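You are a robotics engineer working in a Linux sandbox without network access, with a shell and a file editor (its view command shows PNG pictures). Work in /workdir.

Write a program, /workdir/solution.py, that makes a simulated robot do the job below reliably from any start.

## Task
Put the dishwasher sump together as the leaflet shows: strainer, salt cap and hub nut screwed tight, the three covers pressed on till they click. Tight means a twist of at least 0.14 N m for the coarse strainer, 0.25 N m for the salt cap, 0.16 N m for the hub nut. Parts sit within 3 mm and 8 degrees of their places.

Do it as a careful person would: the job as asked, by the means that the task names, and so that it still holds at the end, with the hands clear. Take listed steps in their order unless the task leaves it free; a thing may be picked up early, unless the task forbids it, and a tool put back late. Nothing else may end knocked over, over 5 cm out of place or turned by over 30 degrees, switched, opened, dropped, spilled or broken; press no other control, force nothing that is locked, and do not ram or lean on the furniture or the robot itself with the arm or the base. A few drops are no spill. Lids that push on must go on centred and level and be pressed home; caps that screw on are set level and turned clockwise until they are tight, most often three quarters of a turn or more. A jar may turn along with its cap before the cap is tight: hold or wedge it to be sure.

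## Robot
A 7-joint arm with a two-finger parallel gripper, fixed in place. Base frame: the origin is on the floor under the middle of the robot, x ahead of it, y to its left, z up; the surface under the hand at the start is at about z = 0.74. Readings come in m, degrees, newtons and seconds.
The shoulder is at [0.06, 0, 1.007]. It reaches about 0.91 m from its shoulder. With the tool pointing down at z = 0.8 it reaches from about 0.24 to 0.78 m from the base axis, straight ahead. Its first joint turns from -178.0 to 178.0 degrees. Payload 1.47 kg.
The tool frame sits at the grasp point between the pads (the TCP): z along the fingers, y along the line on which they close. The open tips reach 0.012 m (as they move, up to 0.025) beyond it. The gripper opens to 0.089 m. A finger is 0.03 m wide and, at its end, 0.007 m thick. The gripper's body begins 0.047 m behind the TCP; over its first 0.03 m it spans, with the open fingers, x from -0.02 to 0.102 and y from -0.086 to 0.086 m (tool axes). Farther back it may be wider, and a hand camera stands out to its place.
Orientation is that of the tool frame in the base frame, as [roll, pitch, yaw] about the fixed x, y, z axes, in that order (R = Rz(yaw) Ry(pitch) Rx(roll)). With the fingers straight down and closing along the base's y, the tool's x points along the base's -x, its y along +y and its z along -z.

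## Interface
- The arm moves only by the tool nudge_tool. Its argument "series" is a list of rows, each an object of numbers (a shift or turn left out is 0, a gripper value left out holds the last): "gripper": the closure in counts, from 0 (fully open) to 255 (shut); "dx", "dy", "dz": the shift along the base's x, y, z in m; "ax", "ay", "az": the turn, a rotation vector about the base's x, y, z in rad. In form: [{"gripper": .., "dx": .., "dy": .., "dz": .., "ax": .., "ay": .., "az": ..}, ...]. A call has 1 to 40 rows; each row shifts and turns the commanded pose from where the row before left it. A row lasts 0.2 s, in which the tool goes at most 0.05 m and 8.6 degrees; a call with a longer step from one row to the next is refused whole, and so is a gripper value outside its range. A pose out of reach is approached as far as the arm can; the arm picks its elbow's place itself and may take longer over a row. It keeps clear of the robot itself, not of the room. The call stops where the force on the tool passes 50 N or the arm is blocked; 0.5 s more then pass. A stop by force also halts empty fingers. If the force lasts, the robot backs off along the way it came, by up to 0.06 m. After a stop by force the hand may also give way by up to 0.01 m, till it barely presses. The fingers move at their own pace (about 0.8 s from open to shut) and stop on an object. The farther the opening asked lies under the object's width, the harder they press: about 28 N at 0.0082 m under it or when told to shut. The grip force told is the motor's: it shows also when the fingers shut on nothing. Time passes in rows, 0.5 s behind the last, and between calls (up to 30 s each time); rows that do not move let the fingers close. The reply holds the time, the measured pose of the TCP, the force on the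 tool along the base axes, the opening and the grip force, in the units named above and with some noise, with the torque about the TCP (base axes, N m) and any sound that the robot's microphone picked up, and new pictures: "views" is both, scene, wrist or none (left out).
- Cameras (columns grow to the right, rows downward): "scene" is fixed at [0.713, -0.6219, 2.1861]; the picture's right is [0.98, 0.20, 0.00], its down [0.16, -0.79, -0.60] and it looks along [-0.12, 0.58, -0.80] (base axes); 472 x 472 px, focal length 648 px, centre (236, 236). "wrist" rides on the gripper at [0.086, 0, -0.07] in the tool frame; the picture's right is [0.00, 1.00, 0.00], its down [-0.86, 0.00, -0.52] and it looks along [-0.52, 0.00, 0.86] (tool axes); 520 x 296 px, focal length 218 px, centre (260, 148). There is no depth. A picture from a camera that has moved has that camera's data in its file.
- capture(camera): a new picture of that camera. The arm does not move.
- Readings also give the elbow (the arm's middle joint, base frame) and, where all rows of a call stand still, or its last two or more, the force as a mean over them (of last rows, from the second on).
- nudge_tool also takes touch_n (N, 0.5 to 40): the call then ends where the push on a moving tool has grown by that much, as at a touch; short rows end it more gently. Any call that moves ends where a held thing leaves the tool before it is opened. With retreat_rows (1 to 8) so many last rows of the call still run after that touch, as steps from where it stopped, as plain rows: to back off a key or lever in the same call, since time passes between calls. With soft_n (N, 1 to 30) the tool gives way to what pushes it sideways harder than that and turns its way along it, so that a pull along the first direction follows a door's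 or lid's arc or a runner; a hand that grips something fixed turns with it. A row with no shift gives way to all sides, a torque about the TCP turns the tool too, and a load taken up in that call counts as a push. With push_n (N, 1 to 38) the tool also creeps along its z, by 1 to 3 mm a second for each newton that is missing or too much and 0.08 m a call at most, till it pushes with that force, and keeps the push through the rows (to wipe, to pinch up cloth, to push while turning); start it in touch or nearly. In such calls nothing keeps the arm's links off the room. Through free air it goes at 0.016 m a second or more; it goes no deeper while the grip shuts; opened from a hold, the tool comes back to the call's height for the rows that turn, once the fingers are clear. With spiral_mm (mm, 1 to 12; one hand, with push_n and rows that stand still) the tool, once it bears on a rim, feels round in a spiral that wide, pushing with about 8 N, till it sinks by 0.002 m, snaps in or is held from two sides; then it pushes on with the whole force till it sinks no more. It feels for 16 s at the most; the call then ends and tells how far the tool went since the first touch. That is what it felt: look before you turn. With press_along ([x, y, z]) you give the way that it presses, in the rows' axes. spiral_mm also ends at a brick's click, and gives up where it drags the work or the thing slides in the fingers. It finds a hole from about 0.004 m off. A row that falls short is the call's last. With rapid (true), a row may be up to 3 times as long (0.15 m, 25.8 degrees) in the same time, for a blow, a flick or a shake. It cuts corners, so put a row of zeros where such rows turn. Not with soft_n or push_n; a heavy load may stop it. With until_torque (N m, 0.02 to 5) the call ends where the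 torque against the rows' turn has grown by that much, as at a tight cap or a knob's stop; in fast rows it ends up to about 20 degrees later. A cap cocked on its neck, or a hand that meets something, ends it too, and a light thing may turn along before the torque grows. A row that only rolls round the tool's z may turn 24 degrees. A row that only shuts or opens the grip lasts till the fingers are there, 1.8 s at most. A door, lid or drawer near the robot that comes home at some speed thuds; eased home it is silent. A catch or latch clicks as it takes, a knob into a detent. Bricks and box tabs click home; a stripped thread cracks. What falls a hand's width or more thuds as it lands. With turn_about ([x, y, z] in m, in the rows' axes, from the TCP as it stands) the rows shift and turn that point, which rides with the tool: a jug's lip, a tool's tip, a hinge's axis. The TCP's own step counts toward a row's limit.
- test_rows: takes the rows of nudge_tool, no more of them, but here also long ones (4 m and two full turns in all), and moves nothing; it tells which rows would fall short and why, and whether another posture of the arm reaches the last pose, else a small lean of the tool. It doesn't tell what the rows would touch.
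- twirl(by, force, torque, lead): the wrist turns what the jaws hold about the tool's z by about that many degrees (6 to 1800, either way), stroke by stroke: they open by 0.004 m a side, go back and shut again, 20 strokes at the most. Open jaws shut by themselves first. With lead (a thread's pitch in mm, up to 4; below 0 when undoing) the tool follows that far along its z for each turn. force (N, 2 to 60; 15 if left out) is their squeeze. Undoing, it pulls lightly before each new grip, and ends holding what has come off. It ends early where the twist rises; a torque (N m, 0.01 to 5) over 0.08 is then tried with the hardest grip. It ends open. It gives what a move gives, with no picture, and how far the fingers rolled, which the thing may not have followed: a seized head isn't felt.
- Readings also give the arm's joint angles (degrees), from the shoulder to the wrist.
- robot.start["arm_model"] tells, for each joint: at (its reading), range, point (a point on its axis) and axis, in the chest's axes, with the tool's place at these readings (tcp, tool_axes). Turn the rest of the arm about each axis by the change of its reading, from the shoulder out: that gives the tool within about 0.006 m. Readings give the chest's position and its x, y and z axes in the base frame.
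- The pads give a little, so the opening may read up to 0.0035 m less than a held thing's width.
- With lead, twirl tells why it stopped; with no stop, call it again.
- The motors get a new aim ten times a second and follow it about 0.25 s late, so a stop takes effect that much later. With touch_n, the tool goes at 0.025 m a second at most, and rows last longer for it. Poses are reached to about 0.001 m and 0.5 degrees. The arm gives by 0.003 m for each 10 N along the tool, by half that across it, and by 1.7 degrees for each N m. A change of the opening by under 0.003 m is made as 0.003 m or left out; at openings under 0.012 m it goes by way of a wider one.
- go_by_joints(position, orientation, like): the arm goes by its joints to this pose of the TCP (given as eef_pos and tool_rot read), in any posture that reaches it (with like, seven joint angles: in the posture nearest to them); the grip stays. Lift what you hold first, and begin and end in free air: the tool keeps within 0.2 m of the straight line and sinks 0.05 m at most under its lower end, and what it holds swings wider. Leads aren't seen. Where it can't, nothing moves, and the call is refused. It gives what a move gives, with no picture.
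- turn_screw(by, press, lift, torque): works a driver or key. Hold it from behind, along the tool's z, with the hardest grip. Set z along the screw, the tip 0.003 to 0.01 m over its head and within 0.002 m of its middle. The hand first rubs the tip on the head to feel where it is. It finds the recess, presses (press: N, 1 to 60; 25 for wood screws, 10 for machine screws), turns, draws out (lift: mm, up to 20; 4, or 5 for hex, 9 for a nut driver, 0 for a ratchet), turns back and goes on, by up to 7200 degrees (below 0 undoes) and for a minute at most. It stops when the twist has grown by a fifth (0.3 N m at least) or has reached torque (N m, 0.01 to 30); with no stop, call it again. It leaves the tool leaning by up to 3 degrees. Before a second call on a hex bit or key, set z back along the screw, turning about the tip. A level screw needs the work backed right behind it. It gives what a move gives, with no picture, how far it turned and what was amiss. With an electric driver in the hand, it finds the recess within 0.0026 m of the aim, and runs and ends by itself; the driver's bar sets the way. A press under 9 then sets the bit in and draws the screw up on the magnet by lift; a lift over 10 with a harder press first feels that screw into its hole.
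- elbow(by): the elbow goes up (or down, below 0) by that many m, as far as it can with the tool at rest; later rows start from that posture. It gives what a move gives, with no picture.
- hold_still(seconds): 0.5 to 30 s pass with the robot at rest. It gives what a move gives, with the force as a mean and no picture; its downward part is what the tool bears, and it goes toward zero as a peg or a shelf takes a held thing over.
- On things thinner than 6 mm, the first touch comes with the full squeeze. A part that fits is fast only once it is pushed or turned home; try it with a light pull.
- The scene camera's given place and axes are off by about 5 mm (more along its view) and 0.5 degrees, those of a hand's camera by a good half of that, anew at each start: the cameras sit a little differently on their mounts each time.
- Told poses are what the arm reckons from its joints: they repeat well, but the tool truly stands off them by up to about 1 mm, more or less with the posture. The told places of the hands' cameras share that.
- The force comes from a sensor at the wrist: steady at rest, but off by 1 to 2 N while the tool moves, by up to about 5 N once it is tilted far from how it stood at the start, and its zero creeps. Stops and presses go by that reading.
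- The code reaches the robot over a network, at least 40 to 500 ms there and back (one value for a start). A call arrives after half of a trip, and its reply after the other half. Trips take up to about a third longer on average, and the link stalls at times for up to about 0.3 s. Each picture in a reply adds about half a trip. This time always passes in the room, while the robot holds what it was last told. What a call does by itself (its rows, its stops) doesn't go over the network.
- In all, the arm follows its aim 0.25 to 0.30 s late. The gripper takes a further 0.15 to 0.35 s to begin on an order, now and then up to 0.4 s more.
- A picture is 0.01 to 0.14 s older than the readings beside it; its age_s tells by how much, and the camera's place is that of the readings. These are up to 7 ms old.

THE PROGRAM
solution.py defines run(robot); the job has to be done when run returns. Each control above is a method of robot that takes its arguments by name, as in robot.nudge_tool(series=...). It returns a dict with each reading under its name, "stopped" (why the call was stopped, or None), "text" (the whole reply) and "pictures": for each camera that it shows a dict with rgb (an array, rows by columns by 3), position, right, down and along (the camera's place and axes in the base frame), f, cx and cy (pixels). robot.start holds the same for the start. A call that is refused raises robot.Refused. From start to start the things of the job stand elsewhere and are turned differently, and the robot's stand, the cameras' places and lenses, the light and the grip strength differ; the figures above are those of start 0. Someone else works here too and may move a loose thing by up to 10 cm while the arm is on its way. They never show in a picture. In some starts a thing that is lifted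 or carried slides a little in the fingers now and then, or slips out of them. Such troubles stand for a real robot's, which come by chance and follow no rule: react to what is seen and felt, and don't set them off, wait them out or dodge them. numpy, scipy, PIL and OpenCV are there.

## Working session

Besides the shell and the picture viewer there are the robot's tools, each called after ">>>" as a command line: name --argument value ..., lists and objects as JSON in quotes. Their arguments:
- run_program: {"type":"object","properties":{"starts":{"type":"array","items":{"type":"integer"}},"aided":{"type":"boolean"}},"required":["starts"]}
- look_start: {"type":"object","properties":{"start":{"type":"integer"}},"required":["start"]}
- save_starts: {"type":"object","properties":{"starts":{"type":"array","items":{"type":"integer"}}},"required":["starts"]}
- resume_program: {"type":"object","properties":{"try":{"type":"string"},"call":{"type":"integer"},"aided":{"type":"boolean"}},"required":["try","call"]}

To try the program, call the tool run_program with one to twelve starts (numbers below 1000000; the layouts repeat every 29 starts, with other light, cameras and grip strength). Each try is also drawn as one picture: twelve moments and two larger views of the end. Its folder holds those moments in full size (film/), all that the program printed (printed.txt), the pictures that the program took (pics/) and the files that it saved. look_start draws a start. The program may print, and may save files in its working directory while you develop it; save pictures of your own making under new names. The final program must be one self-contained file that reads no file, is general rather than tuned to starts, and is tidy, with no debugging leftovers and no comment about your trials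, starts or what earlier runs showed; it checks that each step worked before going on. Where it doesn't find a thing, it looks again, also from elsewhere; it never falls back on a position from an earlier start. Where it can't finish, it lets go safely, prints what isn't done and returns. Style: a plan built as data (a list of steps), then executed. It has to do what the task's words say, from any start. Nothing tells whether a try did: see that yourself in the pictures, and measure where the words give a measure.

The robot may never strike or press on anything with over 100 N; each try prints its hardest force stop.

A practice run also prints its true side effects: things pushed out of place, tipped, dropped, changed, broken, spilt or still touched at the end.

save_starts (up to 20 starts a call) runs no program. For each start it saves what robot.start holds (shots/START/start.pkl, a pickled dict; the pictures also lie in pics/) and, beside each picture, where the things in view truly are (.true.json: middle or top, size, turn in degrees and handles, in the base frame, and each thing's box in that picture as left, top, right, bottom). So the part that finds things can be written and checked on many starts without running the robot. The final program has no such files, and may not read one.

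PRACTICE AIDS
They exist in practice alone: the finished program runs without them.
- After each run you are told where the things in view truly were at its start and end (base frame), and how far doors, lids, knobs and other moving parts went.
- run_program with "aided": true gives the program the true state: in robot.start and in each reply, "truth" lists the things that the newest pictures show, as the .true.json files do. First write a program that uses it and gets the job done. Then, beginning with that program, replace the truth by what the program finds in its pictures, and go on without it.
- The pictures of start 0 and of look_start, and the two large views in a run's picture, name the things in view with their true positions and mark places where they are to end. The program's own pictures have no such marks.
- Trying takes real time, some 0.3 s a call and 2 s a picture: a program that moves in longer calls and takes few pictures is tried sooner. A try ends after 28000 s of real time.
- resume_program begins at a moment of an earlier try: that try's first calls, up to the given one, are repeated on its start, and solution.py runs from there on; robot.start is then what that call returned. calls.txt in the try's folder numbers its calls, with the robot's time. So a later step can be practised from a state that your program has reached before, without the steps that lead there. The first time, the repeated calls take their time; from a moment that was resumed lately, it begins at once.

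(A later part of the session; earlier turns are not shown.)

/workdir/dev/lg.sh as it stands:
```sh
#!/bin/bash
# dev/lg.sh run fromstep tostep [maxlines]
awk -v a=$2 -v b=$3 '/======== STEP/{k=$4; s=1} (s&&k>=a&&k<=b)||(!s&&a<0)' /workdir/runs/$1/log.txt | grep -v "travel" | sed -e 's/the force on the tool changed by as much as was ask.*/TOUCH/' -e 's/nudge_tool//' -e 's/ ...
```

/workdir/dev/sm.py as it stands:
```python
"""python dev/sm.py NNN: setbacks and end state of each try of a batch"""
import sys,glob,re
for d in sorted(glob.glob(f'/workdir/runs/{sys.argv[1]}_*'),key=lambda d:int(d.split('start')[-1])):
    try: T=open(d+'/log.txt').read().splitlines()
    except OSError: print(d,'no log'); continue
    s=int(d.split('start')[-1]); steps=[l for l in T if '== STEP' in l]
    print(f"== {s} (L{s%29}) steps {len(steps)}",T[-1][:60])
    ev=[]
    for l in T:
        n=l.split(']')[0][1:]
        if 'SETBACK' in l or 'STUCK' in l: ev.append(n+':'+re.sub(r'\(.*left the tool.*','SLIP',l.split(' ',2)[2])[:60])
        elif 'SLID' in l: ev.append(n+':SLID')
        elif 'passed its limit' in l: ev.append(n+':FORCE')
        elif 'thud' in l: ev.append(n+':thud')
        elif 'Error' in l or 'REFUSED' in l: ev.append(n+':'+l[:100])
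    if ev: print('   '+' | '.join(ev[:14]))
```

>>> run_program --starts '[88,93,105,87,91,97,98,100,101,102,103,104]' --aided true

```text
start 88: the program ran to its end; ended at 359 s after 147 calls; force stops 0; side effects: none; picture: runs/039_start88/film.png
truly, at the start (base frame, m): dishwasher sump middle [0.614, 0.269, 0.811], turned -47.0 degrees; valve ball middle [0.46, 0.552, 0.762], turned -20.0 degrees; pump impeller middle [0.396, 0.259, 0.758], turned 139.0 degrees; mesh filter middle [0.468, 0.14, 0.759], turned -3.0 degrees; flood float middle [0.186, 0.406, 0.751], turned 32.0 degrees; salt cap seal middle [0.713, 0.014, 0.763], turned -48.0 degrees; bearing ring middle [0.768, -0.047, 0.763], turned -48.0 degrees; spray arm middle [0.838, -0.129, 0.761], turned 59.0 degrees; thrust washer middle [0.839, 0.016, 0.762], turned -48.0 degrees; valve cap middle [0.325, 0.501, 0.766], turned -45.0 degrees; pump cover middle [0.378, 0.448, 0.767], turned -45.0 degrees; coarse strainer middle [0.477, 0.438, 0.78], turned -138.0 degrees; float dome middle [0.235, 0.513, 0.76], turned -145.0 degrees; salt cap middle [0.908, 0.067, 0.763], turned 69.0 degrees; hub nut middle [0.857, 0.189, 0.762], turned -137.0 degrees; sump parts board middle [0.381, 0.445, 0.748], turned -45.0 degrees
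truly, at the end (base frame, m): dishwasher sump middle [0.614, 0.269, 0.811], turned -47.0 degrees; valve ball middle [0.59, 0.383, 0.788], turned -39.0 degrees; mesh filter middle [0.468, 0.14, 0.759], turned -3.0 degrees; flood float middle [0.726, 0.238, 0.789], turned 1.0 degrees; salt cap seal middle [0.713, 0.014, 0.763], turned -48.0 degrees; bearing ring middle [0.768, -0.047, 0.763], turned -48.0 degrees; spray arm middle [0.838, -0.129, 0.761], turned 59.0 degrees; thrust washer middle [0.839, 0.016, 0.762], turned -48.0 degrees; valve cap middle [0.325, 0.501, 0.766], turned -45.0 degrees; pump cover middle [0.572, 0.23, 0.794], turned -69.0 degrees; coarse strainer middle [0.477, 0.438, 0.78], turned -138.0 degrees; float dome middle [0.727, 0.237, 0.799], turned 162.0 degrees; salt cap middle [0.908, 0.067, 0.763], turned 69.0 degrees; hub nut middle [0.857, 0.189, 0.762], turned -137.0 degrees
float dome: there is no way to press it
float dome: there is no way to press it
float dome: there is no way to press it
float dome: there is no way to press it
float dome: there is no way to press it
float dome: there is no way to press it
float dome: there is no way to press it
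float dome: there is no way to press it
Stopped, as the float dome could not be fitted. Not done: float dome, valve cap, salt cap seal, mesh filter, salt cap, coarse strainer, bearing ring, spray arm, thrust washer, hub nut.

start 93: the program ran to its end; ended at 1128 s after 319 calls; force stops 0; side effects: none; picture: runs/039_start93/film.png
truly, at the start (base frame, m): dishwasher sump middle [0.477, 0.392, 0.811], turned -45.0 degrees; pump impeller middle [0.264, 0.33, 0.752], turned -68.0 degrees; mesh filter middle [0.074, 0.651, 0.759], turned 17.0 degrees; flood float middle [0.224, 0.483, 0.763], turned 28.0 degrees; salt cap seal middle [0.558, 0.15, 0.763], turned -48.0 degrees; bearing ring middle [0.613, 0.088, 0.763], turned -48.0 degrees; spray arm middle [0.778, 0.024, 0.756], turned -85.0 degrees; thrust washer middle [0.684, 0.152, 0.762], turned -48.0 degrees; valve cap middle [0.2, 0.651, 0.766], turned -45.0 degrees; pump cover middle [0.253, 0.597, 0.767], turned -45.0 degrees; coarse strainer middle [0.312, 0.282, 0.768], turned -145.0 degrees; float dome middle [0.236, 0.721, 0.772], turned 95.0 degrees; salt cap middle [0.699, 0.328, 0.76], turned 37.0 degrees; hub nut middle [0.609, 0.255, 0.762], turned 21.0 degrees; spray arm board middle [0.679, 0.158, 0.752], turned -48.0 degrees
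truly, at the end (base frame, m): dishwasher sump middle [0.476, 0.391, 0.811], turned -45.0 degrees; mesh filter middle [0.37, 0.428, 0.797], turned -21.0 degrees; flood float middle [0.588, 0.362, 0.789], turned -19.0 degrees; salt cap seal middle [0.511, 0.286, 0.78], turned 0.0 degrees; spray arm middle [0.501, 0.416, 0.856], turned -46.0 degrees; valve cap middle [0.448, 0.504, 0.792], turned -68.0 degrees; pump cover middle [0.434, 0.35, 0.794], turned -105.0 degrees; coarse strainer middle [0.37, 0.427, 0.807], turned -134.0 degrees; float dome middle [0.589, 0.362, 0.798], turned 56.0 degrees; salt cap middle [0.51, 0.285, 0.793], turned -92.0 degrees; hub nut middle [0.501, 0.416, 0.879], turned 32.0 degrees; sump leaflet middle [0.667, 0.593, 0.873], turned -40.0 degrees; sump parts board middle [0.257, 0.594, 0.748], turned -45.0 degrees; spray arm board middle [0.679, 0.152, 0.752], turned -46.0 degrees

start 105: the program ran to its end; ended at 1149 s after 462 calls; force stops 0; side effects: none; picture: runs/039_start105/film.png
truly, at the start (base frame, m): dishwasher sump middle [0.548, 0.338, 0.811], turned -45.0 degrees; valve ball middle [0.364, 0.414, 0.762], turned -11.0 degrees; pump impeller middle [0.375, 0.269, 0.752], turned 159.0 degrees; mesh filter middle [0.288, 0.693, 0.765], turned 104.0 degrees; flood float middle [0.13, 0.51, 0.758], turned -130.0 degrees; salt cap seal middle [0.63, 0.093, 0.763], turned -45.0 degrees; bearing ring middle [0.689, 0.034, 0.763], turned -45.0 degrees; spray arm middle [0.799, 0.003, 0.761], turned 47.0 degrees; thrust washer middle [0.756, 0.101, 0.762], turned -45.0 degrees; valve cap middle [0.265, 0.584, 0.766], turned -46.0 degrees; pump cover middle [0.317, 0.53, 0.767], turned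 -46.0 degrees; coarse strainer middle [0.353, 0.211, 0.763], turned -168.0 degrees; float dome middle [0.165, 0.446, 0.76], turned -146.0 degrees; salt cap middle [0.479, 0.142, 0.751], turned 22.0 degrees; hub nut middle [0.823, 0.203, 0.762], turned -28.0 degrees; sump parts board middle [0.321, 0.526, 0.748], turned -46.0 degrees
truly, at the end (base frame, m): dishwasher sump middle [0.548, 0.338, 0.811], turned -45.0 degrees; mesh filter middle [0.442, 0.374, 0.797], turned 80.0 degrees; flood float middle [0.661, 0.311, 0.789], turned -134.0 degrees; salt cap seal middle [0.583, 0.233, 0.78], turned -38.0 degrees; bearing ring middle [0.573, 0.364, 0.866], turned -5.0 degrees; spray arm middle [0.798, 0.005, 0.761], turned 46.0 degrees; thrust washer middle [0.756, 0.104, 0.762], turned -46.0 degrees; valve cap middle [0.519, 0.451, 0.792], turned -68.0 degrees; pump cover middle [0.507, 0.297, 0.794], turned -98.0 degrees; coarse strainer middle [0.442, 0.373, 0.807], turned 131.0 degrees; float dome middle [0.661, 0.31, 0.798], turned 170.0 degrees; salt cap middle [0.583, 0.232, 0.793], turned 9.0 degrees; hub nut middle [0.825, 0.205, 0.762], turned -29.0 degrees; sump parts board middle [0.321, 0.526, 0.748], turned -46.0 degrees
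bearing ring: it is not home
bearing ring: it is not to be seen
bearing ring: it is not to be seen
bearing ring: it is not to be seen
bearing ring: it is not to be seen
bearing ring: it is not to be seen
bearing ring: it is not to be seen
bearing ring: it is not to be seen
Stopped, as the bearing ring could not be fitted. Not done: bearing ring, spray arm, thrust washer, hub nut.

start 87: the program ran to its end; ended at 971 s after 289 calls; force stops 0; side effects: none; picture: runs/039_start87/film.png
truly, at the start (base frame, m): dishwasher sump middle [0.437, 0.372, 0.811], turned -46.0 degrees; valve ball middle [0.128, 0.405, 0.75], turned 107.0 degrees; pump impeller middle [0.168, 0.449, 0.764], turned 142.0 degrees; mesh filter middle [0.011, 0.61, 0.759], turned 160.0 degrees; flood float middle [0.079, 0.658, 0.751], turned 170.0 degrees; salt cap seal middle [0.549, 0.101, 0.763], turned -39.0 degrees; bearing ring middle [0.613, 0.049, 0.763], turned -39.0 degrees; spray arm middle [0.815, 0.147, 0.761], turned 31.0 degrees; thrust washer middle [0.673, 0.122, 0.762], turned -39.0 degrees; valve cap middle [0.148, 0.607, 0.766], turned -45.0 degrees; pump cover middle [0.201, 0.554, 0.767], turned -45.0 degrees; coarse strainer middle [0.313, 0.551, 0.78], turned -64.0 degrees; float dome middle [0.269, 0.669, 0.772], turned 149.0 degrees; salt cap middle [0.607, 0.213, 0.763], turned 161.0 degrees; hub nut middle [0.691, 0.261, 0.762], turned -5.0 degrees; sump parts board middle [0.204, 0.551, 0.748], turned -45.0 degrees
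truly, at the end (base frame, m): dishwasher sump middle [0.437, 0.372, 0.811], turned -46.0 degrees; mesh filter middle [0.332, 0.41, 0.797], turned 122.0 degrees; flood float middle [0.549, 0.342, 0.789], turned 116.0 degrees; salt cap seal middle [0.471, 0.265, 0.78], turned 21.0 degrees; spray arm middle [0.462, 0.396, 0.856], turned 134.0 degrees; valve cap middle [0.411, 0.486, 0.792], turned -75.0 degrees; pump cover middle [0.395, 0.332, 0.794], turned -61.0 degrees; coarse strainer middle [0.332, 0.41, 0.807], turned -71.0 degrees; float dome middle [0.549, 0.341, 0.798], turned 110.0 degrees; salt cap middle [0.47, 0.265, 0.793], turned 159.0 degrees; hub nut middle [0.462, 0.396, 0.879], turned 19.0 degrees; sump leaflet middle [0.635, 0.575, 0.873], turned -41.0 degrees; sump parts board middle [0.204, 0.551, 0.748], turned -45.0 degrees; spray arm board middle [0.668, 0.131, 0.752], turned -40.0 degrees

start 91: the program did not end by itself; ended at 122 s after 50 calls; force stops 0; side effects: sump float is still touched; picture: runs/039_start91/film.png
truly, at the start (base frame, m): dishwasher sump middle [0.512, 0.286, 0.811], turned -45.0 degrees; valve ball middle [0.218, 0.603, 0.75], turned -150.0 degrees; pump impeller middle [0.275, 0.228, 0.752], turned 51.0 degrees; mesh filter middle [0.335, 0.591, 0.771], turned 103.0 degrees; flood float middle [0.344, 0.249, 0.751], turned 28.0 degrees; salt cap seal middle [0.593, 0.028, 0.763], turned -43.0 degrees; bearing ring middle [0.654, -0.029, 0.763], turned -43.0 degrees; spray arm middle [0.84, -0.086, 0.756], turned -45.0 degrees; thrust washer middle [0.718, 0.041, 0.762], turned -43.0 degrees; valve cap middle [0.224, 0.535, 0.766], turned -43.0 degrees; pump cover middle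 [0.279, 0.484, 0.767], turned -43.0 degrees; coarse strainer middle [0.315, 0.377, 0.78], turned -48.0 degrees; float dome middle [0.127, 0.581, 0.76], turned -109.0 degrees; salt cap middle [0.683, 0.164, 0.763], turned 65.0 degrees; hub nut middle [0.494, 0.029, 0.75], turned 7.0 degrees; sump parts board middle [0.282, 0.48, 0.748], turned -43.0 degrees
truly, at the end (base frame, m): dishwasher sump middle [0.512, 0.286, 0.811], turned -45.0 degrees; pump impeller middle [0.471, 0.244, 0.79], turned 32.0 degrees; mesh filter middle [0.335, 0.591, 0.771], turned 103.0 degrees; flood float middle [0.626, 0.256, 0.835], turned 13.0 degrees; salt cap seal middle [0.593, 0.028, 0.763], turned -43.0 degrees; bearing ring middle [0.654, -0.029, 0.763], turned -43.0 degrees; spray arm middle [0.84, -0.086, 0.756], turned -45.0 degrees; thrust washer middle [0.718, 0.041, 0.762], turned -43.0 degrees; valve cap middle [0.224, 0.535, 0.766], turned -43.0 degrees; pump cover middle [0.279, 0.484, 0.767], turned -43.0 degrees; coarse strainer middle [0.315, 0.377, 0.78], turned -48.0 degrees; float dome middle [0.127, 0.581, 0.76], turned -109.0 degrees; salt cap middle [0.683, 0.164, 0.763], turned 65.0 degrees; hub nut middle [0.494, 0.029, 0.75], turned 7.0 degrees; spray arm board middle [0.712, 0.047, 0.752], turned -43.0 degrees; sump leaflet middle [0.745, 0.486, 0.873], turned -41.0 degrees

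start 97: the program ran to its end; ended at 1000 s after 330 calls; force stops 0; side effects: none; picture: runs/039_start97/film.png
truly, at the start (base frame, m): dishwasher sump middle [0.498, 0.339, 0.811], turned -43.0 degrees; pump impeller middle [0.093, 0.559, 0.759], turned 154.0 degrees; mesh filter middle [0.119, 0.449, 0.765], turned -47.0 degrees; flood float middle [0.228, 0.462, 0.763], turned 13.0 degrees; salt cap seal middle [0.587, 0.102, 0.763], turned -45.0 degrees; bearing ring middle [0.646, 0.044, 0.763], turned -45.0 degrees; spray arm middle [0.767, 0.057, 0.761], turned 45.0 degrees; thrust washer middle [0.713, 0.112, 0.762], turned -45.0 degrees; valve cap middle [0.207, 0.593, 0.766], turned -46.0 degrees; pump cover middle [0.259, 0.539, 0.767], turned -46.0 degrees; coarse strainer middle [0.278, 0.305, 0.768], turned 167.0 degrees; float dome middle [0.307, 0.594, 0.772], turned 51.0 degrees; salt cap middle [0.654, 0.17, 0.763], turned -45.0 degrees; hub nut middle [0.879, 0.056, 0.75], turned -113.0 degrees; spray arm board middle [0.707, 0.117, 0.752], turned -45.0 degrees
truly, at the end (base frame, m): dishwasher sump middle [0.498, 0.339, 0.811], turned -44.0 degrees; mesh filter middle [0.392, 0.372, 0.797], turned -92.0 degrees; flood float middle [0.611, 0.314, 0.789], turned -24.0 degrees; salt cap seal middle [0.537, 0.234, 0.78], turned 7.0 degrees; spray arm middle [0.522, 0.365, 0.856], turned -43.0 degrees; valve cap middle [0.467, 0.452, 0.792], turned -74.0 degrees; pump cover middle [0.458, 0.297, 0.794], turned -97.0 degrees; coarse strainer middle [0.391, 0.372, 0.807], turned 161.0 degrees; float dome middle [0.612, 0.314, 0.798], turned 16.0 degrees; salt cap middle [0.536, 0.234, 0.793], turned -175.0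 degrees; hub nut middle [0.522, 0.365, 0.879], turned -82.0 degrees; sump leaflet middle [0.681, 0.566, 0.873], turned -45.0 degrees; spray arm board middle [0.708, 0.121, 0.752], turned -46.0 degrees; sump parts board middle [0.263, 0.536, 0.748], turned -46.0 degrees

start 98: the simulator could not run this start; take another

start 100: the program ran to its end; ended at 1045 s after 289 calls; force stops 0; side effects: none; picture: runs/039_start100/film.png
truly, at the start (base frame, m): dishwasher sump middle [0.45, 0.377, 0.811], turned -43.0 degrees; pump impeller middle [-0.013, 0.55, 0.752], turned -4.0 degrees; mesh filter middle [0.16, 0.381, 0.768], turned 32.0 degrees; flood float middle [0.24, 0.267, 0.751], turned 139.0 degrees; salt cap seal middle [0.52, 0.126, 0.763], turned -56.0 degrees; bearing ring middle [0.567, 0.057, 0.763], turned -56.0 degrees; spray arm middle [0.743, 0.022, 0.756], turned -150.0 degrees; thrust washer middle [0.645, 0.111, 0.762], turned -56.0 degrees; valve cap middle [0.148, 0.607, 0.766], turned -45.0 degrees; pump cover middle [0.201, 0.554, 0.767], turned -45.0 degrees; float dome middle [0.08, 0.646, 0.76], turned 180.0 degrees; salt cap middle [0.557, -0.043, 0.758], turned -164.0 degrees; hub nut middle [0.786, 0.246, 0.75], turned 176.0 degrees; spray arm board middle [0.641, 0.117, 0.752], turned -56.0 degrees
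truly, at the end (base frame, m): dishwasher sump middle [0.451, 0.376, 0.811], turned -44.0 degrees; mesh filter middle [0.344, 0.409, 0.797], turned -4.0 degrees; flood float middle [0.565, 0.35, 0.789], turned 117.0 degrees; salt cap seal middle [0.488, 0.271, 0.78], turned -52.0 degrees; spray arm middle [0.475, 0.401, 0.856], turned 136.0 degrees; valve cap middle [0.42, 0.489, 0.792], turned -73.0 degrees; pump cover middle [0.41, 0.334, 0.794], turned -104.0 degrees; coarse strainer middle [0.344, 0.409, 0.807], turned -119.0 degrees; float dome middle [0.564, 0.35, 0.798], turned 120.0 degrees; salt cap middle [0.488, 0.271, 0.793], turned -53.0 degrees; hub nut middle [0.475, 0.401, 0.879], turned -151.0 degrees; sump leaflet middle [0.65, 0.582, 0.873], turned -40.0 degrees; sump parts board middle [0.204, 0.551, 0.748], turned -45.0 degrees; spray arm board middle [0.642, 0.116, 0.752], turned -55.0 degrees

start 101: the program ran to its end; ended at 940 s after 297 calls; force stops 0; side effects: none; picture: runs/039_start101/film.png
truly, at the start (base frame, m): dishwasher sump middle [0.512, 0.356, 0.811], turned -45.0 degrees; pump impeller middle [0.206, 0.405, 0.752], turned 72.0 degrees; mesh filter middle [0.286, 0.355, 0.759], turned 96.0 degrees; flood float middle [0.15, 0.506, 0.763], turned -67.0 degrees; salt cap seal middle [0.613, 0.13, 0.763], turned -47.0 degrees; bearing ring middle [0.669, 0.069, 0.763], turned -47.0 degrees; spray arm middle [0.84, 0.023, 0.755], turned 59.0 degrees; thrust washer middle [0.739, 0.134, 0.762], turned -47.0 degrees; valve cap middle [0.227, 0.623, 0.766], turned -45.0 degrees; pump cover middle [0.28, 0.57, 0.767], turned -45.0 degrees; coarse strainer middle [0.43, 0.56, 0.78], turned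 37.0 degrees; float dome middle [0.347, 0.644, 0.772], turned -96.0 degrees; salt cap middle [0.431, 0.215, 0.751], turned 126.0 degrees; hub nut middle [0.803, 0.214, 0.762], turned 124.0 degrees; sump parts board middle [0.283, 0.566, 0.748], turned -45.0 degrees
truly, at the end (base frame, m): dishwasher sump middle [0.511, 0.357, 0.811], turned -45.0 degrees; mesh filter middle [0.406, 0.393, 0.797], turned 80.0 degrees; flood float middle [0.624, 0.328, 0.789], turned -119.0 degrees; salt cap seal middle [0.547, 0.251, 0.78], turned -10.0 degrees; spray arm middle [0.536, 0.381, 0.856], turned 135.0 degrees; valve cap middle [0.483, 0.47, 0.792], turned -76.0 degrees; pump cover middle [0.47, 0.316, 0.794], turned -99.0 degrees; coarse strainer middle [0.405, 0.393, 0.807], turned 31.0 degrees; float dome middle [0.624, 0.328, 0.798], turned -134.0 degrees; salt cap middle [0.546, 0.251, 0.793], turned 177.0 degrees; hub nut middle [0.536, 0.381, 0.879], turned 147.0 degrees; sump leaflet middle [0.731, 0.567, 0.873], turned -39.0 degrees; spray arm board middle [0.735, 0.144, 0.752], turned -48.0 degrees; sump parts board middle [0.283, 0.566, 0.748], turned -45.0 degrees

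start 102: the simulator could not run this start; take another

start 103: the program ran to its end; ended at 1270 s after 348 calls; force stops 0; side effects: none; picture: runs/039_start103/film.png
truly, at the start (base frame, m): dishwasher sump middle [0.484, 0.318, 0.811], turned -46.0 degrees; valve ball middle [0.284, 0.328, 0.75], turned 105.0 degrees; pump impeller middle [0.19, 0.324, 0.752], turned -50.0 degrees; mesh filter middle [0.037, 0.528, 0.759], turned -175.0 degrees; flood float middle [0.235, 0.698, 0.758], turned -165.0 degrees; salt cap seal middle [0.569, 0.088, 0.763], turned -45.0 degrees; bearing ring middle [0.627, 0.029, 0.763], turned -45.0 degrees; spray arm middle [0.791, -0.038, 0.756], turned -90.0 degrees; thrust washer middle [0.694, 0.096, 0.762], turned -45.0 degrees; valve cap middle [0.183, 0.572, 0.766], turned -45.0 degrees; pump cover middle [0.236, 0.519, 0.767], turned -45.0 degrees; coarse strainer middle [0.151, 0.648, 0.768], turned 133.0 degrees; float dome middle [0.375, 0.517, 0.772], turned 138.0 degrees; salt cap middle [0.805, 0.24, 0.751], turned 113.0 degrees; hub nut middle [0.434, 0.164, 0.75], turned 41.0 degrees; sump parts board middle [0.24, 0.515, 0.748], turned -45.0 degrees
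truly, at the end (base frame, m): dishwasher sump middle [0.483, 0.318, 0.811], turned -46.0 degrees; mesh filter middle [0.378, 0.356, 0.797], turned 147.0 degrees; flood float middle [0.596, 0.287, 0.789], turned 138.0 degrees; salt cap seal middle [0.517, 0.211, 0.78], turned -4.0 degrees; spray arm middle [0.509, 0.341, 0.856], turned -46.0 degrees; valve cap middle [0.458, 0.432, 0.792], turned -77.0 degrees; pump cover middle [0.441, 0.278, 0.794], turned -106.0 degrees; coarse strainer middle [0.378, 0.356, 0.807], turned 102.0 degrees; float dome middle [0.596, 0.287, 0.798], turned 107.0 degrees; salt cap middle [0.516, 0.211, 0.793], turned -40.0 degrees; hub nut middle [0.509, 0.342, 0.879], turned 54.0 degrees; sump leaflet middle [0.649, 0.536, 0.873], turned -43.0 degrees; spray arm board middle [0.699, 0.105, 0.752], turned -46.0 degrees; sump parts board middle [0.24, 0.515, 0.748], turned -45.0 degrees

start 104: the program ran to its end; ended at 1058 s after 323 calls; force stops 0; side effects: none; picture: runs/039_start104/film.png
truly, at the start (base frame, m): dishwasher sump middle [0.545, 0.26, 0.811], turned -45.0 degrees; valve ball middle [0.168, 0.349, 0.75], turned 19.0 degrees; pump impeller middle [0.296, 0.585, 0.764], turned 37.0 degrees; mesh filter middle [0.293, 0.283, 0.771], turned -152.0 degrees; flood float middle [0.444, 0.126, 0.751], turned 157.0 degrees; salt cap seal middle [0.639, 0.017, 0.763], turned -45.0 degrees; bearing ring middle [0.698, -0.042, 0.763], turned -45.0 degrees; spray arm middle [0.914, 0.02, 0.761], turned 122.0 degrees; thrust washer middle [0.765, 0.025, 0.762], turned -45.0 degrees; valve cap middle [0.254, 0.501, 0.766], turned -45.0 degrees; pump cover middle [0.307, 0.448, 0.767], turned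 -45.0 degrees; coarse strainer middle [0.183, 0.551, 0.768], turned -108.0 degrees; float dome middle [0.235, 0.328, 0.772], turned 42.0 degrees; salt cap middle [0.59, -0.064, 0.751], turned -50.0 degrees; hub nut middle [0.831, -0.122, 0.75], turned 19.0 degrees; sump parts board middle [0.31, 0.445, 0.748], turned -45.0 degrees
truly, at the end (base frame, m): dishwasher sump middle [0.544, 0.26, 0.811], turned -46.0 degrees; mesh filter middle [0.438, 0.296, 0.797], turned -167.0 degrees; flood float middle [0.656, 0.23, 0.789], turned 165.0 degrees; salt cap seal middle [0.578, 0.152, 0.78], turned -20.0 degrees; spray arm middle [0.568, 0.284, 0.856], turned 136.0 degrees; valve cap middle [0.517, 0.373, 0.792], turned -76.0 degrees; pump cover middle [0.502, 0.219, 0.794], turned -105.0 degrees; coarse strainer middle [0.438, 0.296, 0.807], turned -146.0 degrees; float dome middle [0.656, 0.23, 0.798], turned -33.0 degrees; salt cap middle [0.578, 0.153, 0.793], turned 81.0 degrees; hub nut middle [0.569, 0.284, 0.879], turned 58.0 degrees; sump leaflet middle [0.741, 0.451, 0.873], turned -40.0 degrees; sump parts board middle [0.31, 0.445, 0.748], turned -45.0 degrees; spray arm board middle [0.759, 0.027, 0.752], turned -44.0 degrees
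```

```bash
cd /workdir; python dev/sm.py 039; ls runs/039_start91 runs/039_start98 2>&1 | head -20; tail -5 runs/039_start91/printed.txt; tail -4 runs/039_start91/calls.txt | cut -c1-300
```

```text
== 87 (L0) steps 14 [289] wall 2162.17 cpu 155.96 pics 75
== 88 (L1) steps 5 [147] wall 1425.68 cpu 133.80 pics 47
   103:float dome there is no way to press it | 109:float dome there is no way to press it | 115:float dome there is no way to press it | 121:float dome there is no way to press it | 127:float dome there is no way to press it | 133:float dome there is no way to press it | 139:float dome there is no way to press it | 145:float dome there is no way to press it | 145:the float dome could not be fitted
/workdir/runs/039_start91 no log
== 93 (L6) steps 14 [319] wall 2273.52 cpu 154.07 pics 90
== 97 (L10) steps 14 [330] wall 2213.43 cpu 153.32 pics 94
/workdir/runs/039_start98 no log
== 100 (L13) steps 14 [289] wall 2161.41 cpu 145.95 pics 79
   96:SLID
== 101 (L14) steps 14 [297] wall 2152.42 cpu 150.43 pics 81
/workdir/runs/039_start102 no log
== 103 (L16) steps 14 [348] wall 2329.31 cpu 165.06 pics 98
   106:SLID
== 104 (L17) steps 14 [322] wall 2210.07 cpu 153.10 pics 91
   254:[254]    REFUSED go_by_joints it found no way there; nothing moved
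== 105 (L18) steps 11 [462] wall 2122.46 cpu 162.95 pics 161
   48:SLID | 68:SLID | 295:bearing ring it is not home | 322:bearing ring it is not to be seen | 345:bearing ring it is not to be seen | 368:bearing ring it is not to be seen | 391:bearing ring it is not to be seen | 414:bearing ring it is not to be seen | 437:bearing ring it is not to be seen | 460:bearing ring it is not to be seen | 460:the bearing ring could not be fitted
runs/039_start91:
calls.txt
film
film.png
pics
printed.txt
solution.py

runs/039_start98:
pics
printed.txt
solution.py
47 110.5 s nudge_tool
48 112.4 s nudge_tool
49 115.4 s go_by_joints
50 121.5 s nudge_tool
```

```bash
cd /workdir; dev/lg.sh 039_start88 4 5 30 | cut -c1-200; echo; dev/lg.sh 039_start105 10 11 50 | cut -c1-200
```

```text
[89] ======== STEP 4 float dome clock 262.80
[89] plan float dome lean 7.50 [-3.1 -0. 39.9] 0.00 67.00
[91] close look float dome 0.70 [0.2 0. 0.] 0.00 0.00
[94] gripped [-0.2 0.4 -0.1] 52.80 53.00 27.20 [-0.2 -0.1 0.1]
[94] gauge float dome 0.66 [-0.8 -0.6 -0.3] [0. -1.6 0.6] 
[95] lifted True [-0.1 -0.1 0.1]
[98] gauge float dome 0.63 [-0.6 0.3 -0.3] [0. -1.6 0.2] 
[98] sump now 0.76 [-0.2 0.2 0.] -0.28
[100] {'touch_n': 4} -> [722. 235.8 820.] F [-0.4, 0.0, 0.8] Tz 0.03 w 52.80 27.60 [] row 20: TOUCH
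[100] down float dome 2.38 [0.2 0.5] [-0.4 0. 0.8]
[103] SETBACK float dome there is no way to press it
[109] SETBACK float dome there is no way to press it
[115] SETBACK float dome there is no way to press it
[121] SETBACK float dome there is no way to press it
[127] SETBACK float dome there is no way to press it
[133] {} -> [345. 99. 1402.2] F [0.7, 0.1, -0.1] Tz 0.01 w 88.80 0.10 ['out of reach, approached as far as the arm can: row 1 (row 1: the arm is stretched; short by 0.013 m and 0.0 degrees)'
[133] SETBACK float dome there is no way to press it
[135] {} -> [343.8 99.2 1402.5] F [0.2, 0.0, 0.0] Tz 0.01 w 88.80 0.10 ['out of reach, approached as far as the arm can: row 1 (row 1: the arm is stretched; short by 0.014 m and 0.0 degrees)
[136] {} -> [343.6 99.1 1402.7] F [0.0, 0.0, 0.1] Tz 0.02 w 88.80 0.00 ['out of reach, approached as far as the arm can: row 1 (row 1: the arm is stretched; short by 0.025 m and 0.0 degrees)
[138] {} -> [343.6 99.1 1402.7] F [0.1, 0.0, 0.1] Tz 0.02 w 88.80 0.10 ['out of reach, approached as far as the arm can: row 1 (row 1: the arm is stretched; short by 0.015 m and 0.0 degrees)
[139] {} -> [343.6 99.1 1402.7] F [0.0, 0.1, 0.1] Tz 0.02 w 88.80 0.10 ['out of reach, approached as far as the arm can: row 1 (row 1: the arm is stretched; short by 0.024 m and 0.0 degrees)
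[139] SETBACK float dome there is no way to press it
[141] {} -> [342.4 98.7 1402.8] F [0.1, -0.1, 0.1] Tz 0.02 w 88.80 0.10 ['out of reach, approached as far as the arm can: row 1 (row 1: the arm is stretched; short by 0.015 m and 0.0 degrees
[142] {} -> [342.1 98.5 1402.9] F [-0.4, -0.3, 0.1] Tz 0.03 w 88.80 0.10 ['out of reach, approached as far as the arm can: row 1 (row 1: the arm is stretched; short by 0.025 m and 0.0 degree
[144] {} -> [342. 98.2 1403.4] F [0.1, -0.2, -0.1] Tz 0.03 w 88.80 0.00 ['out of reach, approached as far as the arm can: row 1 (row 1: the arm is stretched; short by 0.014 m and 0.0 degrees
[145] {} -> [340.9 98.3 1404.5] F [0.1, -0.1, -0.2] Tz 0.03 w 88.80 0.00 ['out of reach, approached as far as the arm can: row 1 (row 1: the arm is stretched; short by 0.025 m and 0.0 degree
[145] SETBACK float dome there is no way to press it
[145] STUCK the float dome could not be fitted
[147] wall 1425.68 cpu 133.80 pics 47

[274] ======== STEP 10 bearing ring clock 761.50
[274] plan bearing ring lean 0.00 [-0. -0. 18.6] 0.05 52.00
[277] close look bearing ring 0.79 [-1.5 0.8 0.] 0.00 0.00
[280] gripped [-0.7 0.3 -1.] 37.50 38.00 27.40 [0.3 0.2 0.2]
[280] gauge bearing ring 0.73 [-0.2 -0.1 0.] [-0. 0.4 -0.] 
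[281] lifted True [-0. -0.1 -0.1]
[284] gauge bearing ring 0.66 [0.1 -0.2 1.] [-0. 0. 0.] 
[284] sump now 0.82 [-0.6 -0.8 -0.] 0.03
[286] {'touch_n': 4} -> [572.1 364.6 886.4] F [0.5, 0.0, 0.5] Tz -0.01 w 37.50 28.00 [] row 11: TOUCH
[286] down bearing ring 89.63 [-0. 0.5] [0.5 0. 0.5]
[288] {'touch_n': 4} -> [572.9 364.7 886.5] F [0.4, -0.1, 0.5] Tz -0.03 w 37.50 27.70 [] row 3: TOUCH
[288] down bearing ring 89.74 [0.8 0.6] [0.4 -0.1 0.5]
[291] sump now 0.82 [0. -0. -0.] -0.02
[291] ON SEAT bearing ring 0.53 0.53 [-0.2 -0.3 79.2] 2.48
[295] ON SEAT bearing ring 0.55 0.47 [1. 0.7 87.4] 5.36
[295] SETBACK bearing ring it is not home
[302] board 0.84 1.89 [10.6 4.6 0.] 5.51
[302] board 1.19 1.21 [-2.7 5.7 0.] 1.73
[302] seen bearing ring 0.21 [642.9 451.9 740.] 0.00
[322] seen bearing ring 0.39 [799.6 1.2 761.6] 14.17
[322] SETBACK bearing ring it is not to be seen
[345] seen bearing ring 0.38 [799.9 4.2 760.9] 0.00
[345] SETBACK bearing ring it is not to be seen
[368] seen bearing ring 0.39 [799.6 4.5 761.] 0.00
[368] SETBACK bearing ring it is not to be seen
[391] seen bearing ring 0.31 [800.6 2.9 762.4] 9.79
[391] SETBACK bearing ring it is not to be seen
[414] seen bearing ring 0.28 [799. 3.2 764.1] 12.01
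[414] SETBACK bearing ring it is not to be seen
[437] seen bearing ring 0.34 [798.7 1.9 762.4] 16.96
[437] SETBACK bearing ring it is not to be seen
[460] seen bearing ring 0.32 [798.8 3. 763.8] 11.72
[460] SETBACK bearing ring it is not to be seen
[460] STUCK the bearing ring could not be fitted
[462] wall 2122.46 cpu 162.95 pics 161
```

```bash
cd /workdir; free -g; nproc; dmesg 2>/dev/null | tail -3; cat src/c_parts.py; grep -n "class Sump" -A48 src/*.py | cut -d- -f3- | cut -c1-220
```

```text
               total        used        free      shared  buff/cache   available
Mem:               3           0           3           0           0           3
Swap:              0           0           0
2

# ------------------------------------------------------------------ the parts

@dataclass(frozen=True)
class Paint:
    """A range of colours: from a pale to a rich tint, each as (warm, green), and of brightness against the sump's."""
    pale: tuple
    rich: tuple
    spread: float
    darkest: float = 0.15
    brightest: float = 9.0

    def likeness(self, colour):
        along, tint = np.float32(self.rich) - np.float32(self.pale), colour[..., 1:] - np.float32(self.pale)
        off = tint - np.clip(tint @ along / (along @ along), 0, 1)[..., None] * along
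        bright = np.minimum(colour[..., 0] / self.darkest, self.brightest / colour[..., 0])
        return np.exp(-(off[..., 0] ** 2 + off[..., 1] ** 2) / self.spread ** 2) * np.clip(4 * bright - 3, 0, 1)


@dataclass(eq=False)
class Part:
    """Its bands are where the fingers may take it, as (half width, from z, to z) and, off its axis, x. Sunk is what shows of it on its seat."""
    name: str
    shape: Lathe
    paint: Paint
    bands: list
    soft: bool = False
    sunk: Lathe = None


def tube(outer, inner, height):
    rings = [(outer - 0.2, height), (outer, 0.5, 0.6), (inner, height - 0.2), (inner, 0.6, 0.4)]
    return Lathe([(inner, 0), (outer, 0), (outer, height), (inner, height)], rings)


def cap(outer, top, height):
    return Lathe([(0, 0), (outer, 0), (outer, height), (0, height)], [(top, height - 0.1), (outer - 0.2, 0.6, 0.6)])


WOOD = Paint((0.42, 0), (0.7, 0), 0.05, 0.5)
IMPELLER = Part("pump impeller",
                Lathe([(4.4, 0), (20, 0), (20, 2.7), (8.4, 2.7), (8.4, 24), (4.4, 24)],
                      [(19.5, 0.5, 0.5), (19.9, 2.7, 0.6), (8.4, 24, 2), (4.9, 23.6, 3)], vanes=(19.5, 13)),
                Paint((0.04, 0), (0.28, 0), 0.04, 0.55), [(8.4, 13, 24)])
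FLOAT = Part("flood float", tube(17.8, 4.3, 22), Paint((0.95, -0.02), (1.9, -0.04), 0.12), [(18, 0, 22)])
BALL = Part("valve ball", Ball(10), Paint((0.75, 0.17), (1.8, 0.41), 0.09), [(10, 9, 11)])
PUMP_COVER = Part("pump cover", cap(28.5, 27.1, 31), Paint((0, 0), (0.4, 0), 0.07, 0.05, 0.8), [(28.5, 0, 31)])
DOME = Part("float dome", Lathe([(0, 0), (26.4, 0), (26.4, 40), (0, 40)], [(25.9, 38.7), (25.5, 0.6, 0.4)], skin_from=36), Paint((0, 0.033), (0.19, -0.001), 0.018, 0.8), [(26.5, 8, 40)])
VALVE_CAP = Part("valve cap", cap(18, 16.6, 28), Paint((0.55, -0.3), (1.4, -0.78), 0.14), [(18, 0, 28)])
SEAL = Part("salt cap seal", tube(28, 22.3, 4), Paint((0, 0), (0.7, 0), 0.08, 0.05, 0.7), [], soft=True)
MESH = Part("mesh filter", tube(25, 21.9, 38), Paint((0, 0), (0.27, 0), 0.05, 0.25, 1.5), [(25, 8, 38)])
SALT_CAP = Part("salt cap", cap(28, 27, 22), Paint((-0.02, 0.18), (-0.04, 0.6), 0.11), [(28, 0, 22)])
STRAINER = Part("coarse strainer",
                Lathe([(0, 0), (20.5, 0), (20.5, 38), (25, 38), (25, 42), (16.7, 42), (16.7, 56), (0, 56)],
                      [(20.4, 0.3), (16, 0), (24.9, 38, 0.6), (24.8, 41.7), (14.4, 55.8), (16.7, 42, 0.3)]),
                Paint((-0.22, 0.19), (-0.9, 0.72), 0.14, 0.05), [(16.7, 42, 56), (20.5, 0, 38)],
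                sunk=Lathe([(0, 0), (25, 0), (25, 42), (16.7, 42), (16.7, 56), (0, 56)], [(24.8, 41.7), (14.4, 55.8), (16.7, 42, 0.3)], skin_from=38))
BEARING = Part("bearing ring", tube(19, 9, 5), Paint((0, 0), (0.2, 0), 0.04, 1.6), [(19, 0, 5)])
SPRAY_ARM = Part("spray arm", Winged([(9, 0), (22, 0), (22, 18), (9, 18)], [(21.9, 17.8, 0.6), (9, 17.9, 2)], (22, 16.3, 118, 10, 6, 15.5)),
                 Paint((-0.04, 0), (0.035, 0), 0.025, 0.9), [(22, 0, 18), (15.2, 6, 15.5, 53), (15.2, 6, 15.5, -53)])
WASHER = Part("thrust washer", tube(14.8, 9, 3), Paint((0.7, 0.11), (2.1, 0.4), 0.07), [(15, 0, 3)])
NUT = Part("hub nut", cap(18, 16.6, 20), Paint((-0.3, 0.04), (-1.0, 0.12), 0.11), [(18, 0, 20)])
#DEV PARTS = [IMPELLER, FLOAT, BALL, PUMP_COVER, DOME, VALVE_CAP, SEAL, MESH, SALT_CAP, STRAINER, BEARING, SPRAY_ARM, WASHER, NUT]
src/b_shapes.py:168:class Sump:
    """The plate with its collars and its tower; the origin is on the table under its middle."""
    HALF, PLATE, BEVEL = (0.15, 0.105), 0.038, 0.0072
    SEATS = {"filter": (-100, -50), "pump": (0, -58), "salt": (100, -50), "valve": (-100, 60), "float": (100, 60), "tower": (0, 35)}
    COLLARS = {"filter": (28.5, 26, 13), "pump": (23.8, 21.5, 6), "salt": (21.5, 18.7, 15.2), "valve": (13.2, 10.7, 8), "float": (21.9, 19.7, 6)}
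    PINS = {"pump": 21, "float": 30}
    TOWER = [(0, 0), (20, 0), (15, 63.5), (8, 63.5), (8, 88), (6, 94), (5, 104), (0, 104)]

    def __init__(self):
        self.caps = {}
        self.posts = [(name, Lathe([(i, 0), (o, 0), (o, h), (i, h)])) for name, (o, i, h) in self.COLLARS.items()]
        self.posts += [(name, Lathe([(0, 0), (3, 0), (3, h), (0, h)])) for name, h in self.PINS.items()]
        self.posts.append(("tower", Lathe(self.TOWER)))

    def seat(self, name):
        return np.array([*self.SEATS[name], 0]) * MM + Z * self.PLATE

    def distance(self, points):
        d = box_distance(points, [-self.HALF[0], -self.HALF[1], 0], [*self.HALF, self.PLATE])
        near = d < 0.15
        close = points[near]
        d[near] = np.min([d[near]] + [post.distance(close - self.seat(name)) for name, post in self.posts], 0)
        return d

    def edges(self, eye):
        """Where the plate's round edges turn out of sight, the rims of the open collars, and the caps that are fast on the others."""
        rows = []
        for out in (X, Y, -X, -Y):
            along = np.cross(Z, out) * (self.HALF[bool(out[0])] - 0.012)
            centre = out * (self.HALF[bool(out[1])] - self.BEVEL) + Z * (self.PLATE - self.BEVEL)
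            normal = unit(out * (eye - centre)[2] - Z * ((eye - centre) @ out))
            if normal[2] > -0.03:
                brink = centre + normal * (self.BEVEL - 0.4 * MM)
                rows.append(line_edges(brink - along, brink + along, 0.7, pitch=6 * MM))
        for name, (outer, inner, height) in self.COLLARS.items():
            if name in self.caps:
                shape, foot = self.caps[name]
                rows.append(shape.edges(eye - foot) + [*foot, 0, 0, 0, 0, 0])
            else:
                x, y, z = self.seat(name) + Z * height * MM
                rows += [ring_edges(outer * MM, z, 1, 1, (x, y), 4 * MM), ring_edges(inner * MM, z, 1, -1, (x, y), 4 * MM)]
        return np.vstack(rows)
```

```bash
cd /workdir; cat src/h_grips.py
```

```text
# ------------------------------------------------------------------ choosing grips

def hand_balls(opening):
    """Balls (x, y, z, radius) that outline the hand, in the tool frame."""
    tip, half = tip_reach(opening) / MM, opening / 2 / MM
    finger = [(x, half + y, tip + z, 0) for z, thick in ((0, 7), (-6, 8.5), (-14, 10.5), (-28, 12), (-44, 14))
              for y in (0, thick) for x in (-15, -7.5, 0, 7.5, 15)]
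    side = np.array(finger + [(0, half + 11, tip - 56, 17), (0, 0.7 * half + 35, -68, 20), (0, 28, -67, 20), (0, 22, -100, 34)])
    middle = [(0, 0, -67, 20), (0, 0, -135, 48), (0, 0, -175, 45), (0, 0, -215, 45), (92, 0, -82, 24), (60, 0, -108, 20), (-45, 0, -105, 27)]
    return np.vstack([side, side * [1, -1, 1, 1], middle]) * MM


def placed(balls, p, R):
    """The balls in each of the frames with origins p and axes R."""
    centres = balls[:, :3] @ np.swapaxes(R, -1, -2) + p[..., None, :]
    return np.concatenate([centres, np.broadcast_to(balls[:, 3:], centres.shape[:-1] + (1,))], -1)


@dataclass
class Hold:
    """A way to hold a part: its pose in the tool frame, its width there, how poor a way it is, and how far out on a wing."""
    pose: Pose
    width: float
    cost: float = 0.0
    wing: float = 0.0

    @property
    def pitch(self):
        return angle_between(self.pose.axis, -Z)

    def is_straight(self):
        return self.pitch < 3

    def is_handy(self):
        return self.pitch < 50 and not self.wing

    def is_central(self):
        return not self.wing


@dataclass
class Reach:
    """Where the tool is, how far open and at which joint angles, to take a part or let it go."""
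    tool: Pose
    opening: float
    cost: float
    angles: np.ndarray = None


def wall_holds(ring):
    """A soft ring stays round only if it is taken by its wall; one that lies aslant, well down over its high side."""
    wall, holds = 9.5 * MM, []
    for side in (1, -1):
        for slant, depth, cost in ((0, -0.8, 0), (10, 0.5, 2), (14, 1.5, 0.5), (18, 1.5, 0), (18, 0.5, 2.5)):
            R = turn(X, side * slant)
            inner_tip = np.array([0, side * wall / 2, tip_reach(wall) - depth * MM])
            holds.append(Hold(Pose(inner_tip + R @ Y * side * (ring.radius - wall), R @ tool_axes(0)), wall, cost))
    return holds


@cache
def holds_of(part):
    """The ways to hold the part with the fingers closing across its axis, the best first."""
    found = wall_holds(part.shape) if part.soft else []
    for band in part.bands:
        radius, low, high, wing = np.multiply([*band, 0][:4], MM)
        tip, line = tip_reach(2 * radius), np.linspace(low, high, 25)[:, None] * Z + wing * X
        body = hand_balls(2 * radius)
        body = body[body[:, 3] > 0]
        for pitch, depth, aside in grid(span(180, 7.5)[1:], [-4, -1, 1, 2.5, 4, 6, 8, 11, 14], span(12, 4)):
            R = turn(Y, pitch) @ tool_axes(0)
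            pose = Pose(np.array([aside * MM, 0, tip - depth * MM]) - R @ line.mean(0), R)
            x, _, z = pose.out(line).T
            pressed = np.clip((tip - z) / (5 * MM), 0, 1) * (z > tip - 30 * MM) * np.clip((14 * MM - abs(x)) / (3 * MM), 0, 1)
            share = min(1.0, pressed.mean() * (high - low) / min(high - low, 18 * MM))
            hx, hy, hz = pose.out(part.shape.hub.hull).T
            in_the_way = ((abs(hy) > radius + 0.4 * MM) & (abs(hx) < 16 * MM) & (hz < tip + 1.2 * MM)).any()
            if share > 0.3 and not in_the_way and (part.shape.distance(pose.into(body[:, :3])) - body[:, 3]).min() > 5 * MM:
                off_centre = pressed @ x / pressed.sum() / (9 * MM)
                cost = min(abs(pitch), 60) ** 2 / 1200 + abs(pitch) / 60 + 4 * (1 - share) ** 2 + off_centre ** 2
                found.append(Hold(pose, 2 * radius, cost, wing))
    return sorted(found, key=lambda hold: hold.cost)


class Planner:
    """Finds holds with which the arm reaches a part both where it lies and where it is to go."""
    DRAW = 0.065

    def __init__(self, chain, bench):
        self.chain, self.bench = chain, bench
        self.failed = []

    @staticmethod
    def as_it_lies(part, pose, wing=0.0):
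        """The part's pose turned about its own axis in all ways that the fingers can take, as (cost, pose).
        Fingers that close askew on the spray arm turn it a little, about where they take it."""
        if part.shape.hub is part.shape:
            return [(0.0, pose @ Pose(np.zeros(3), turn(Z, yaw))) for yaw in span(180, 7.5)[1:]]
        return [(abs(skew) / 20 + max(0, abs(skew) - 10) / 4, pose @ Pose(turn(Z, yaw) @ X * wing, turn(Z, yaw + skew)) @ Pose(-wing * X))
                for yaw in (0, 180) for skew in span(45, 5)]

    def reach(self, part, hold, rests, lying=None, limit=np.inf):
        """The best Reach for the hold on the part in one of the rests, which are (cost, pose); or None."""
        if not rests:
            return None
        back = hold.pose.inverse()
        cost, R = np.array([cost for cost, _ in rests]), np.array([pose.R for _, pose in rests])
        p, R = np.array([pose.p for _, pose in rests]) + R @ back.p, R @ back.R
        slack, roll = self.chain.slack(p, R[..., 2]), abs(self.chain.roll(p, R))
        cost = cost + (roll / 130) ** 2 + np.clip(1 - slack / 0.015, 0, 1) + np.clip(R[:, 2, 2] + 0.7, 0, 1) * 6
        for tool in self.failed:
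            cost += 3 * (np.linalg.norm(p - tool.p, axis=1) < 0.015) * (R[..., 1] @ tool.R[:, 1]) ** 8
        hover = np.minimum(self.chain.slack(p - 0.07 * R[..., 2], R[..., 2]), self.chain.slack(p + 0.06 * Z, R[..., 2]))
        keep = (slack > 0) & (hover > -0.004) & (roll < 145) & (R[:, 2, 2] < -0.35) & (cost < limit)
        if not keep.any():
            return None
        p, R, cost = p[keep], R[keep], cost[keep]
        winged = lying is not None and part.shape.hub is not part.shape
        found = []
        for spare, extra in ((0.044, 0.0), (0.014, 0.1)) if winged else ((0.014, 0.0), (0.007, 0.7)):
            opening = min(hold.width + spare, Arm.FULL)
            shut, wide = hand_balls(hold.width), hand_balls(opening)
            balls = placed(np.vstack([shut, wide] + [wide - [0, 0, back, 0] for back in (0.015, 0.04)]), p, R)
            surfaces = (self.bench.to_surfaces(balls[..., :3]) - np.where(balls[..., 3] > 0, balls[..., 3] + 4 * MM, 0)).min(1)
            things = (self.bench.to_things(balls[..., :3], part) - balls[..., 3]).min(1)
            if winged:
                things = np.minimum(things, (part.shape.distance(lying.into(balls[:, len(shut):, :3])) - balls[:, len(shut):, 3]).min(1) + 3 * MM)
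            total = cost + extra + 2 * np.clip(1 - surfaces / (4 * MM), 0, 1) ** 2 + 3 * np.clip(1 - things / (12 * MM), 0, 1) ** 2
            found += [Reach(Pose(p[k], R[k]), opening, total[k]) for k in np.flatnonzero((surfaces > 0.5 * MM) & (things > MM) & (total < limit))]
        for reach in sorted(found, key=lambda reach: reach.cost)[:8]:
            reach.angles = self.chain.solve(reach.tool)
            if reach.angles is not None and self.bench.room(self.chain.spheres(reach.angles), part) > 0.01:
                if all(self.chain.solve(near, reach.angles, plain=False) is not None for near in (reach.tool @ Pose(-0.07 * Z), reach.tool.shifted(0.06 * Z))):
                    return reach
        return None

    def transfer(self, part, *wishes):
        """The best way to take the part for the first wish that can be met, as (Hold, Reach); or None.
        A wish is a list of rests to take it to, a bound on the cost, and a test of the hold."""
        pose, takes = self.bench.poses[part], {}
        lies = {wing: self.as_it_lies(part, pose, wing) for wing in {hold.wing for hold in holds_of(part)}}
        for rests, limit, suits in wishes:
            best = None
            for k, hold in enumerate(holds_of(part)):
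                if hold.cost >= limit or not suits(hold):
                    continue
                take, tried = takes.get(k, (None, 0))
                if take is None and tried < limit:
                    takes[k] = take, tried = self.reach(part, hold, lies[hold.wing], pose, limit - hold.cost), limit
                give = take and self.reach(part, hold, rests, None, limit - hold.cost - take.cost)
                if give:
                    best, limit = (hold, take), hold.cost + take.cost + give.cost - 0.1
            if best:
                return best
        return None

    def rake(self, part):
        """The best Reach for a corner of the shut fingertips behind a flat part or a wing, with a free lane to draw it along; or None."""
        bench, shape, pose, lanes = self.bench, part.shape, self.bench.poses[part], []
        winged = shape.hub is not shape
        tops, radius, depth = ([[x, 0, shape.wing[-1]] for x in (0.08, -0.08)], 0.016, 0.007) if winged else ([Z * shape.height], shape.radius, shape.height - 1.5 * MM)
        for top in tops:
            near = pose.out(shape.hull[np.linalg.norm(shape.hull - top, axis=1) < 0.045])
            for yaw in span(180, 10)[1:]:
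                lane = Pose(pose.out(top), turn(Z, yaw))
                swept = near - np.linspace(0, self.DRAW + 0.005, 12)[:, None, None] * lane.R[:, 0]
                free = bench.to_surfaces(swept).min() > -2 * MM and bench.to_things(swept, part).min() > 3 * MM and bench.is_on_table(swept).all()
                if free and not (winged and abs(lane.R[:, 0] @ pose.R[:, 0]) > 0.5):
                    lanes.append((3 * (1 - lane.R[:, 0] @ self.chain.outward(lane.p)) + np.ptp(bench.ground(swept)) / 0.012 + (pose.p[2] + 0.03 - lane.p[2]) / 0.005, lane))
        ways = []
        for lean in (15, 30, 45, 55, 62, 68):
            R = tool_axes(0, lean)
            corner = np.array([radius + depth * np.tan(np.radians(lean)) + 4 * MM, 0, -depth])
            tool = Pose(corner - R @ [-0.015, 0, tip_reach(0.004)], R)
            ways.append(self.reach(part, Hold(tool.inverse(), 0.004), [(cost + lean / 30, lane) for cost, lane in lanes]))
        return min(filter(None, ways), key=lambda reach: reach.cost, default=None)

    def spare_rests(self, part, upright):
        """Rests on a board within easy reach: standing, or lying with the top towards the robot."""
        spots, room = self.bench.free_spots(part)
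        order = np.argsort(np.abs(self.chain.radius(spots) - 0.48) / 0.1 - np.minimum(room, 0.05) / 0.02)
        shape, rests = part.shape, []
        for spot in spots[order[:9:4]]:
            if upright:
                turns = [turn(Z, yaw) for yaw in range(0, 360, 15)]
            else:
                turns = [turn(Z, self.chain.bearing(spot) + 180 + yaw) @ turn(Y, tilt) @ turn(Z, roll)
                         for tilt in shape.topples()[:1] for yaw in span(45, 22.5) for roll in (0, 180)]
            poses = [self.bench.settled(shape, Pose(spot - R @ shape.middle, R)) for R in turns]
            rests += [(drop / 2, pose.shifted(Z * (1 + drop) * MM)) for pose in poses if self.bench.has_room(part, pose) for drop in (0, 5, 10)]
        return rests
```

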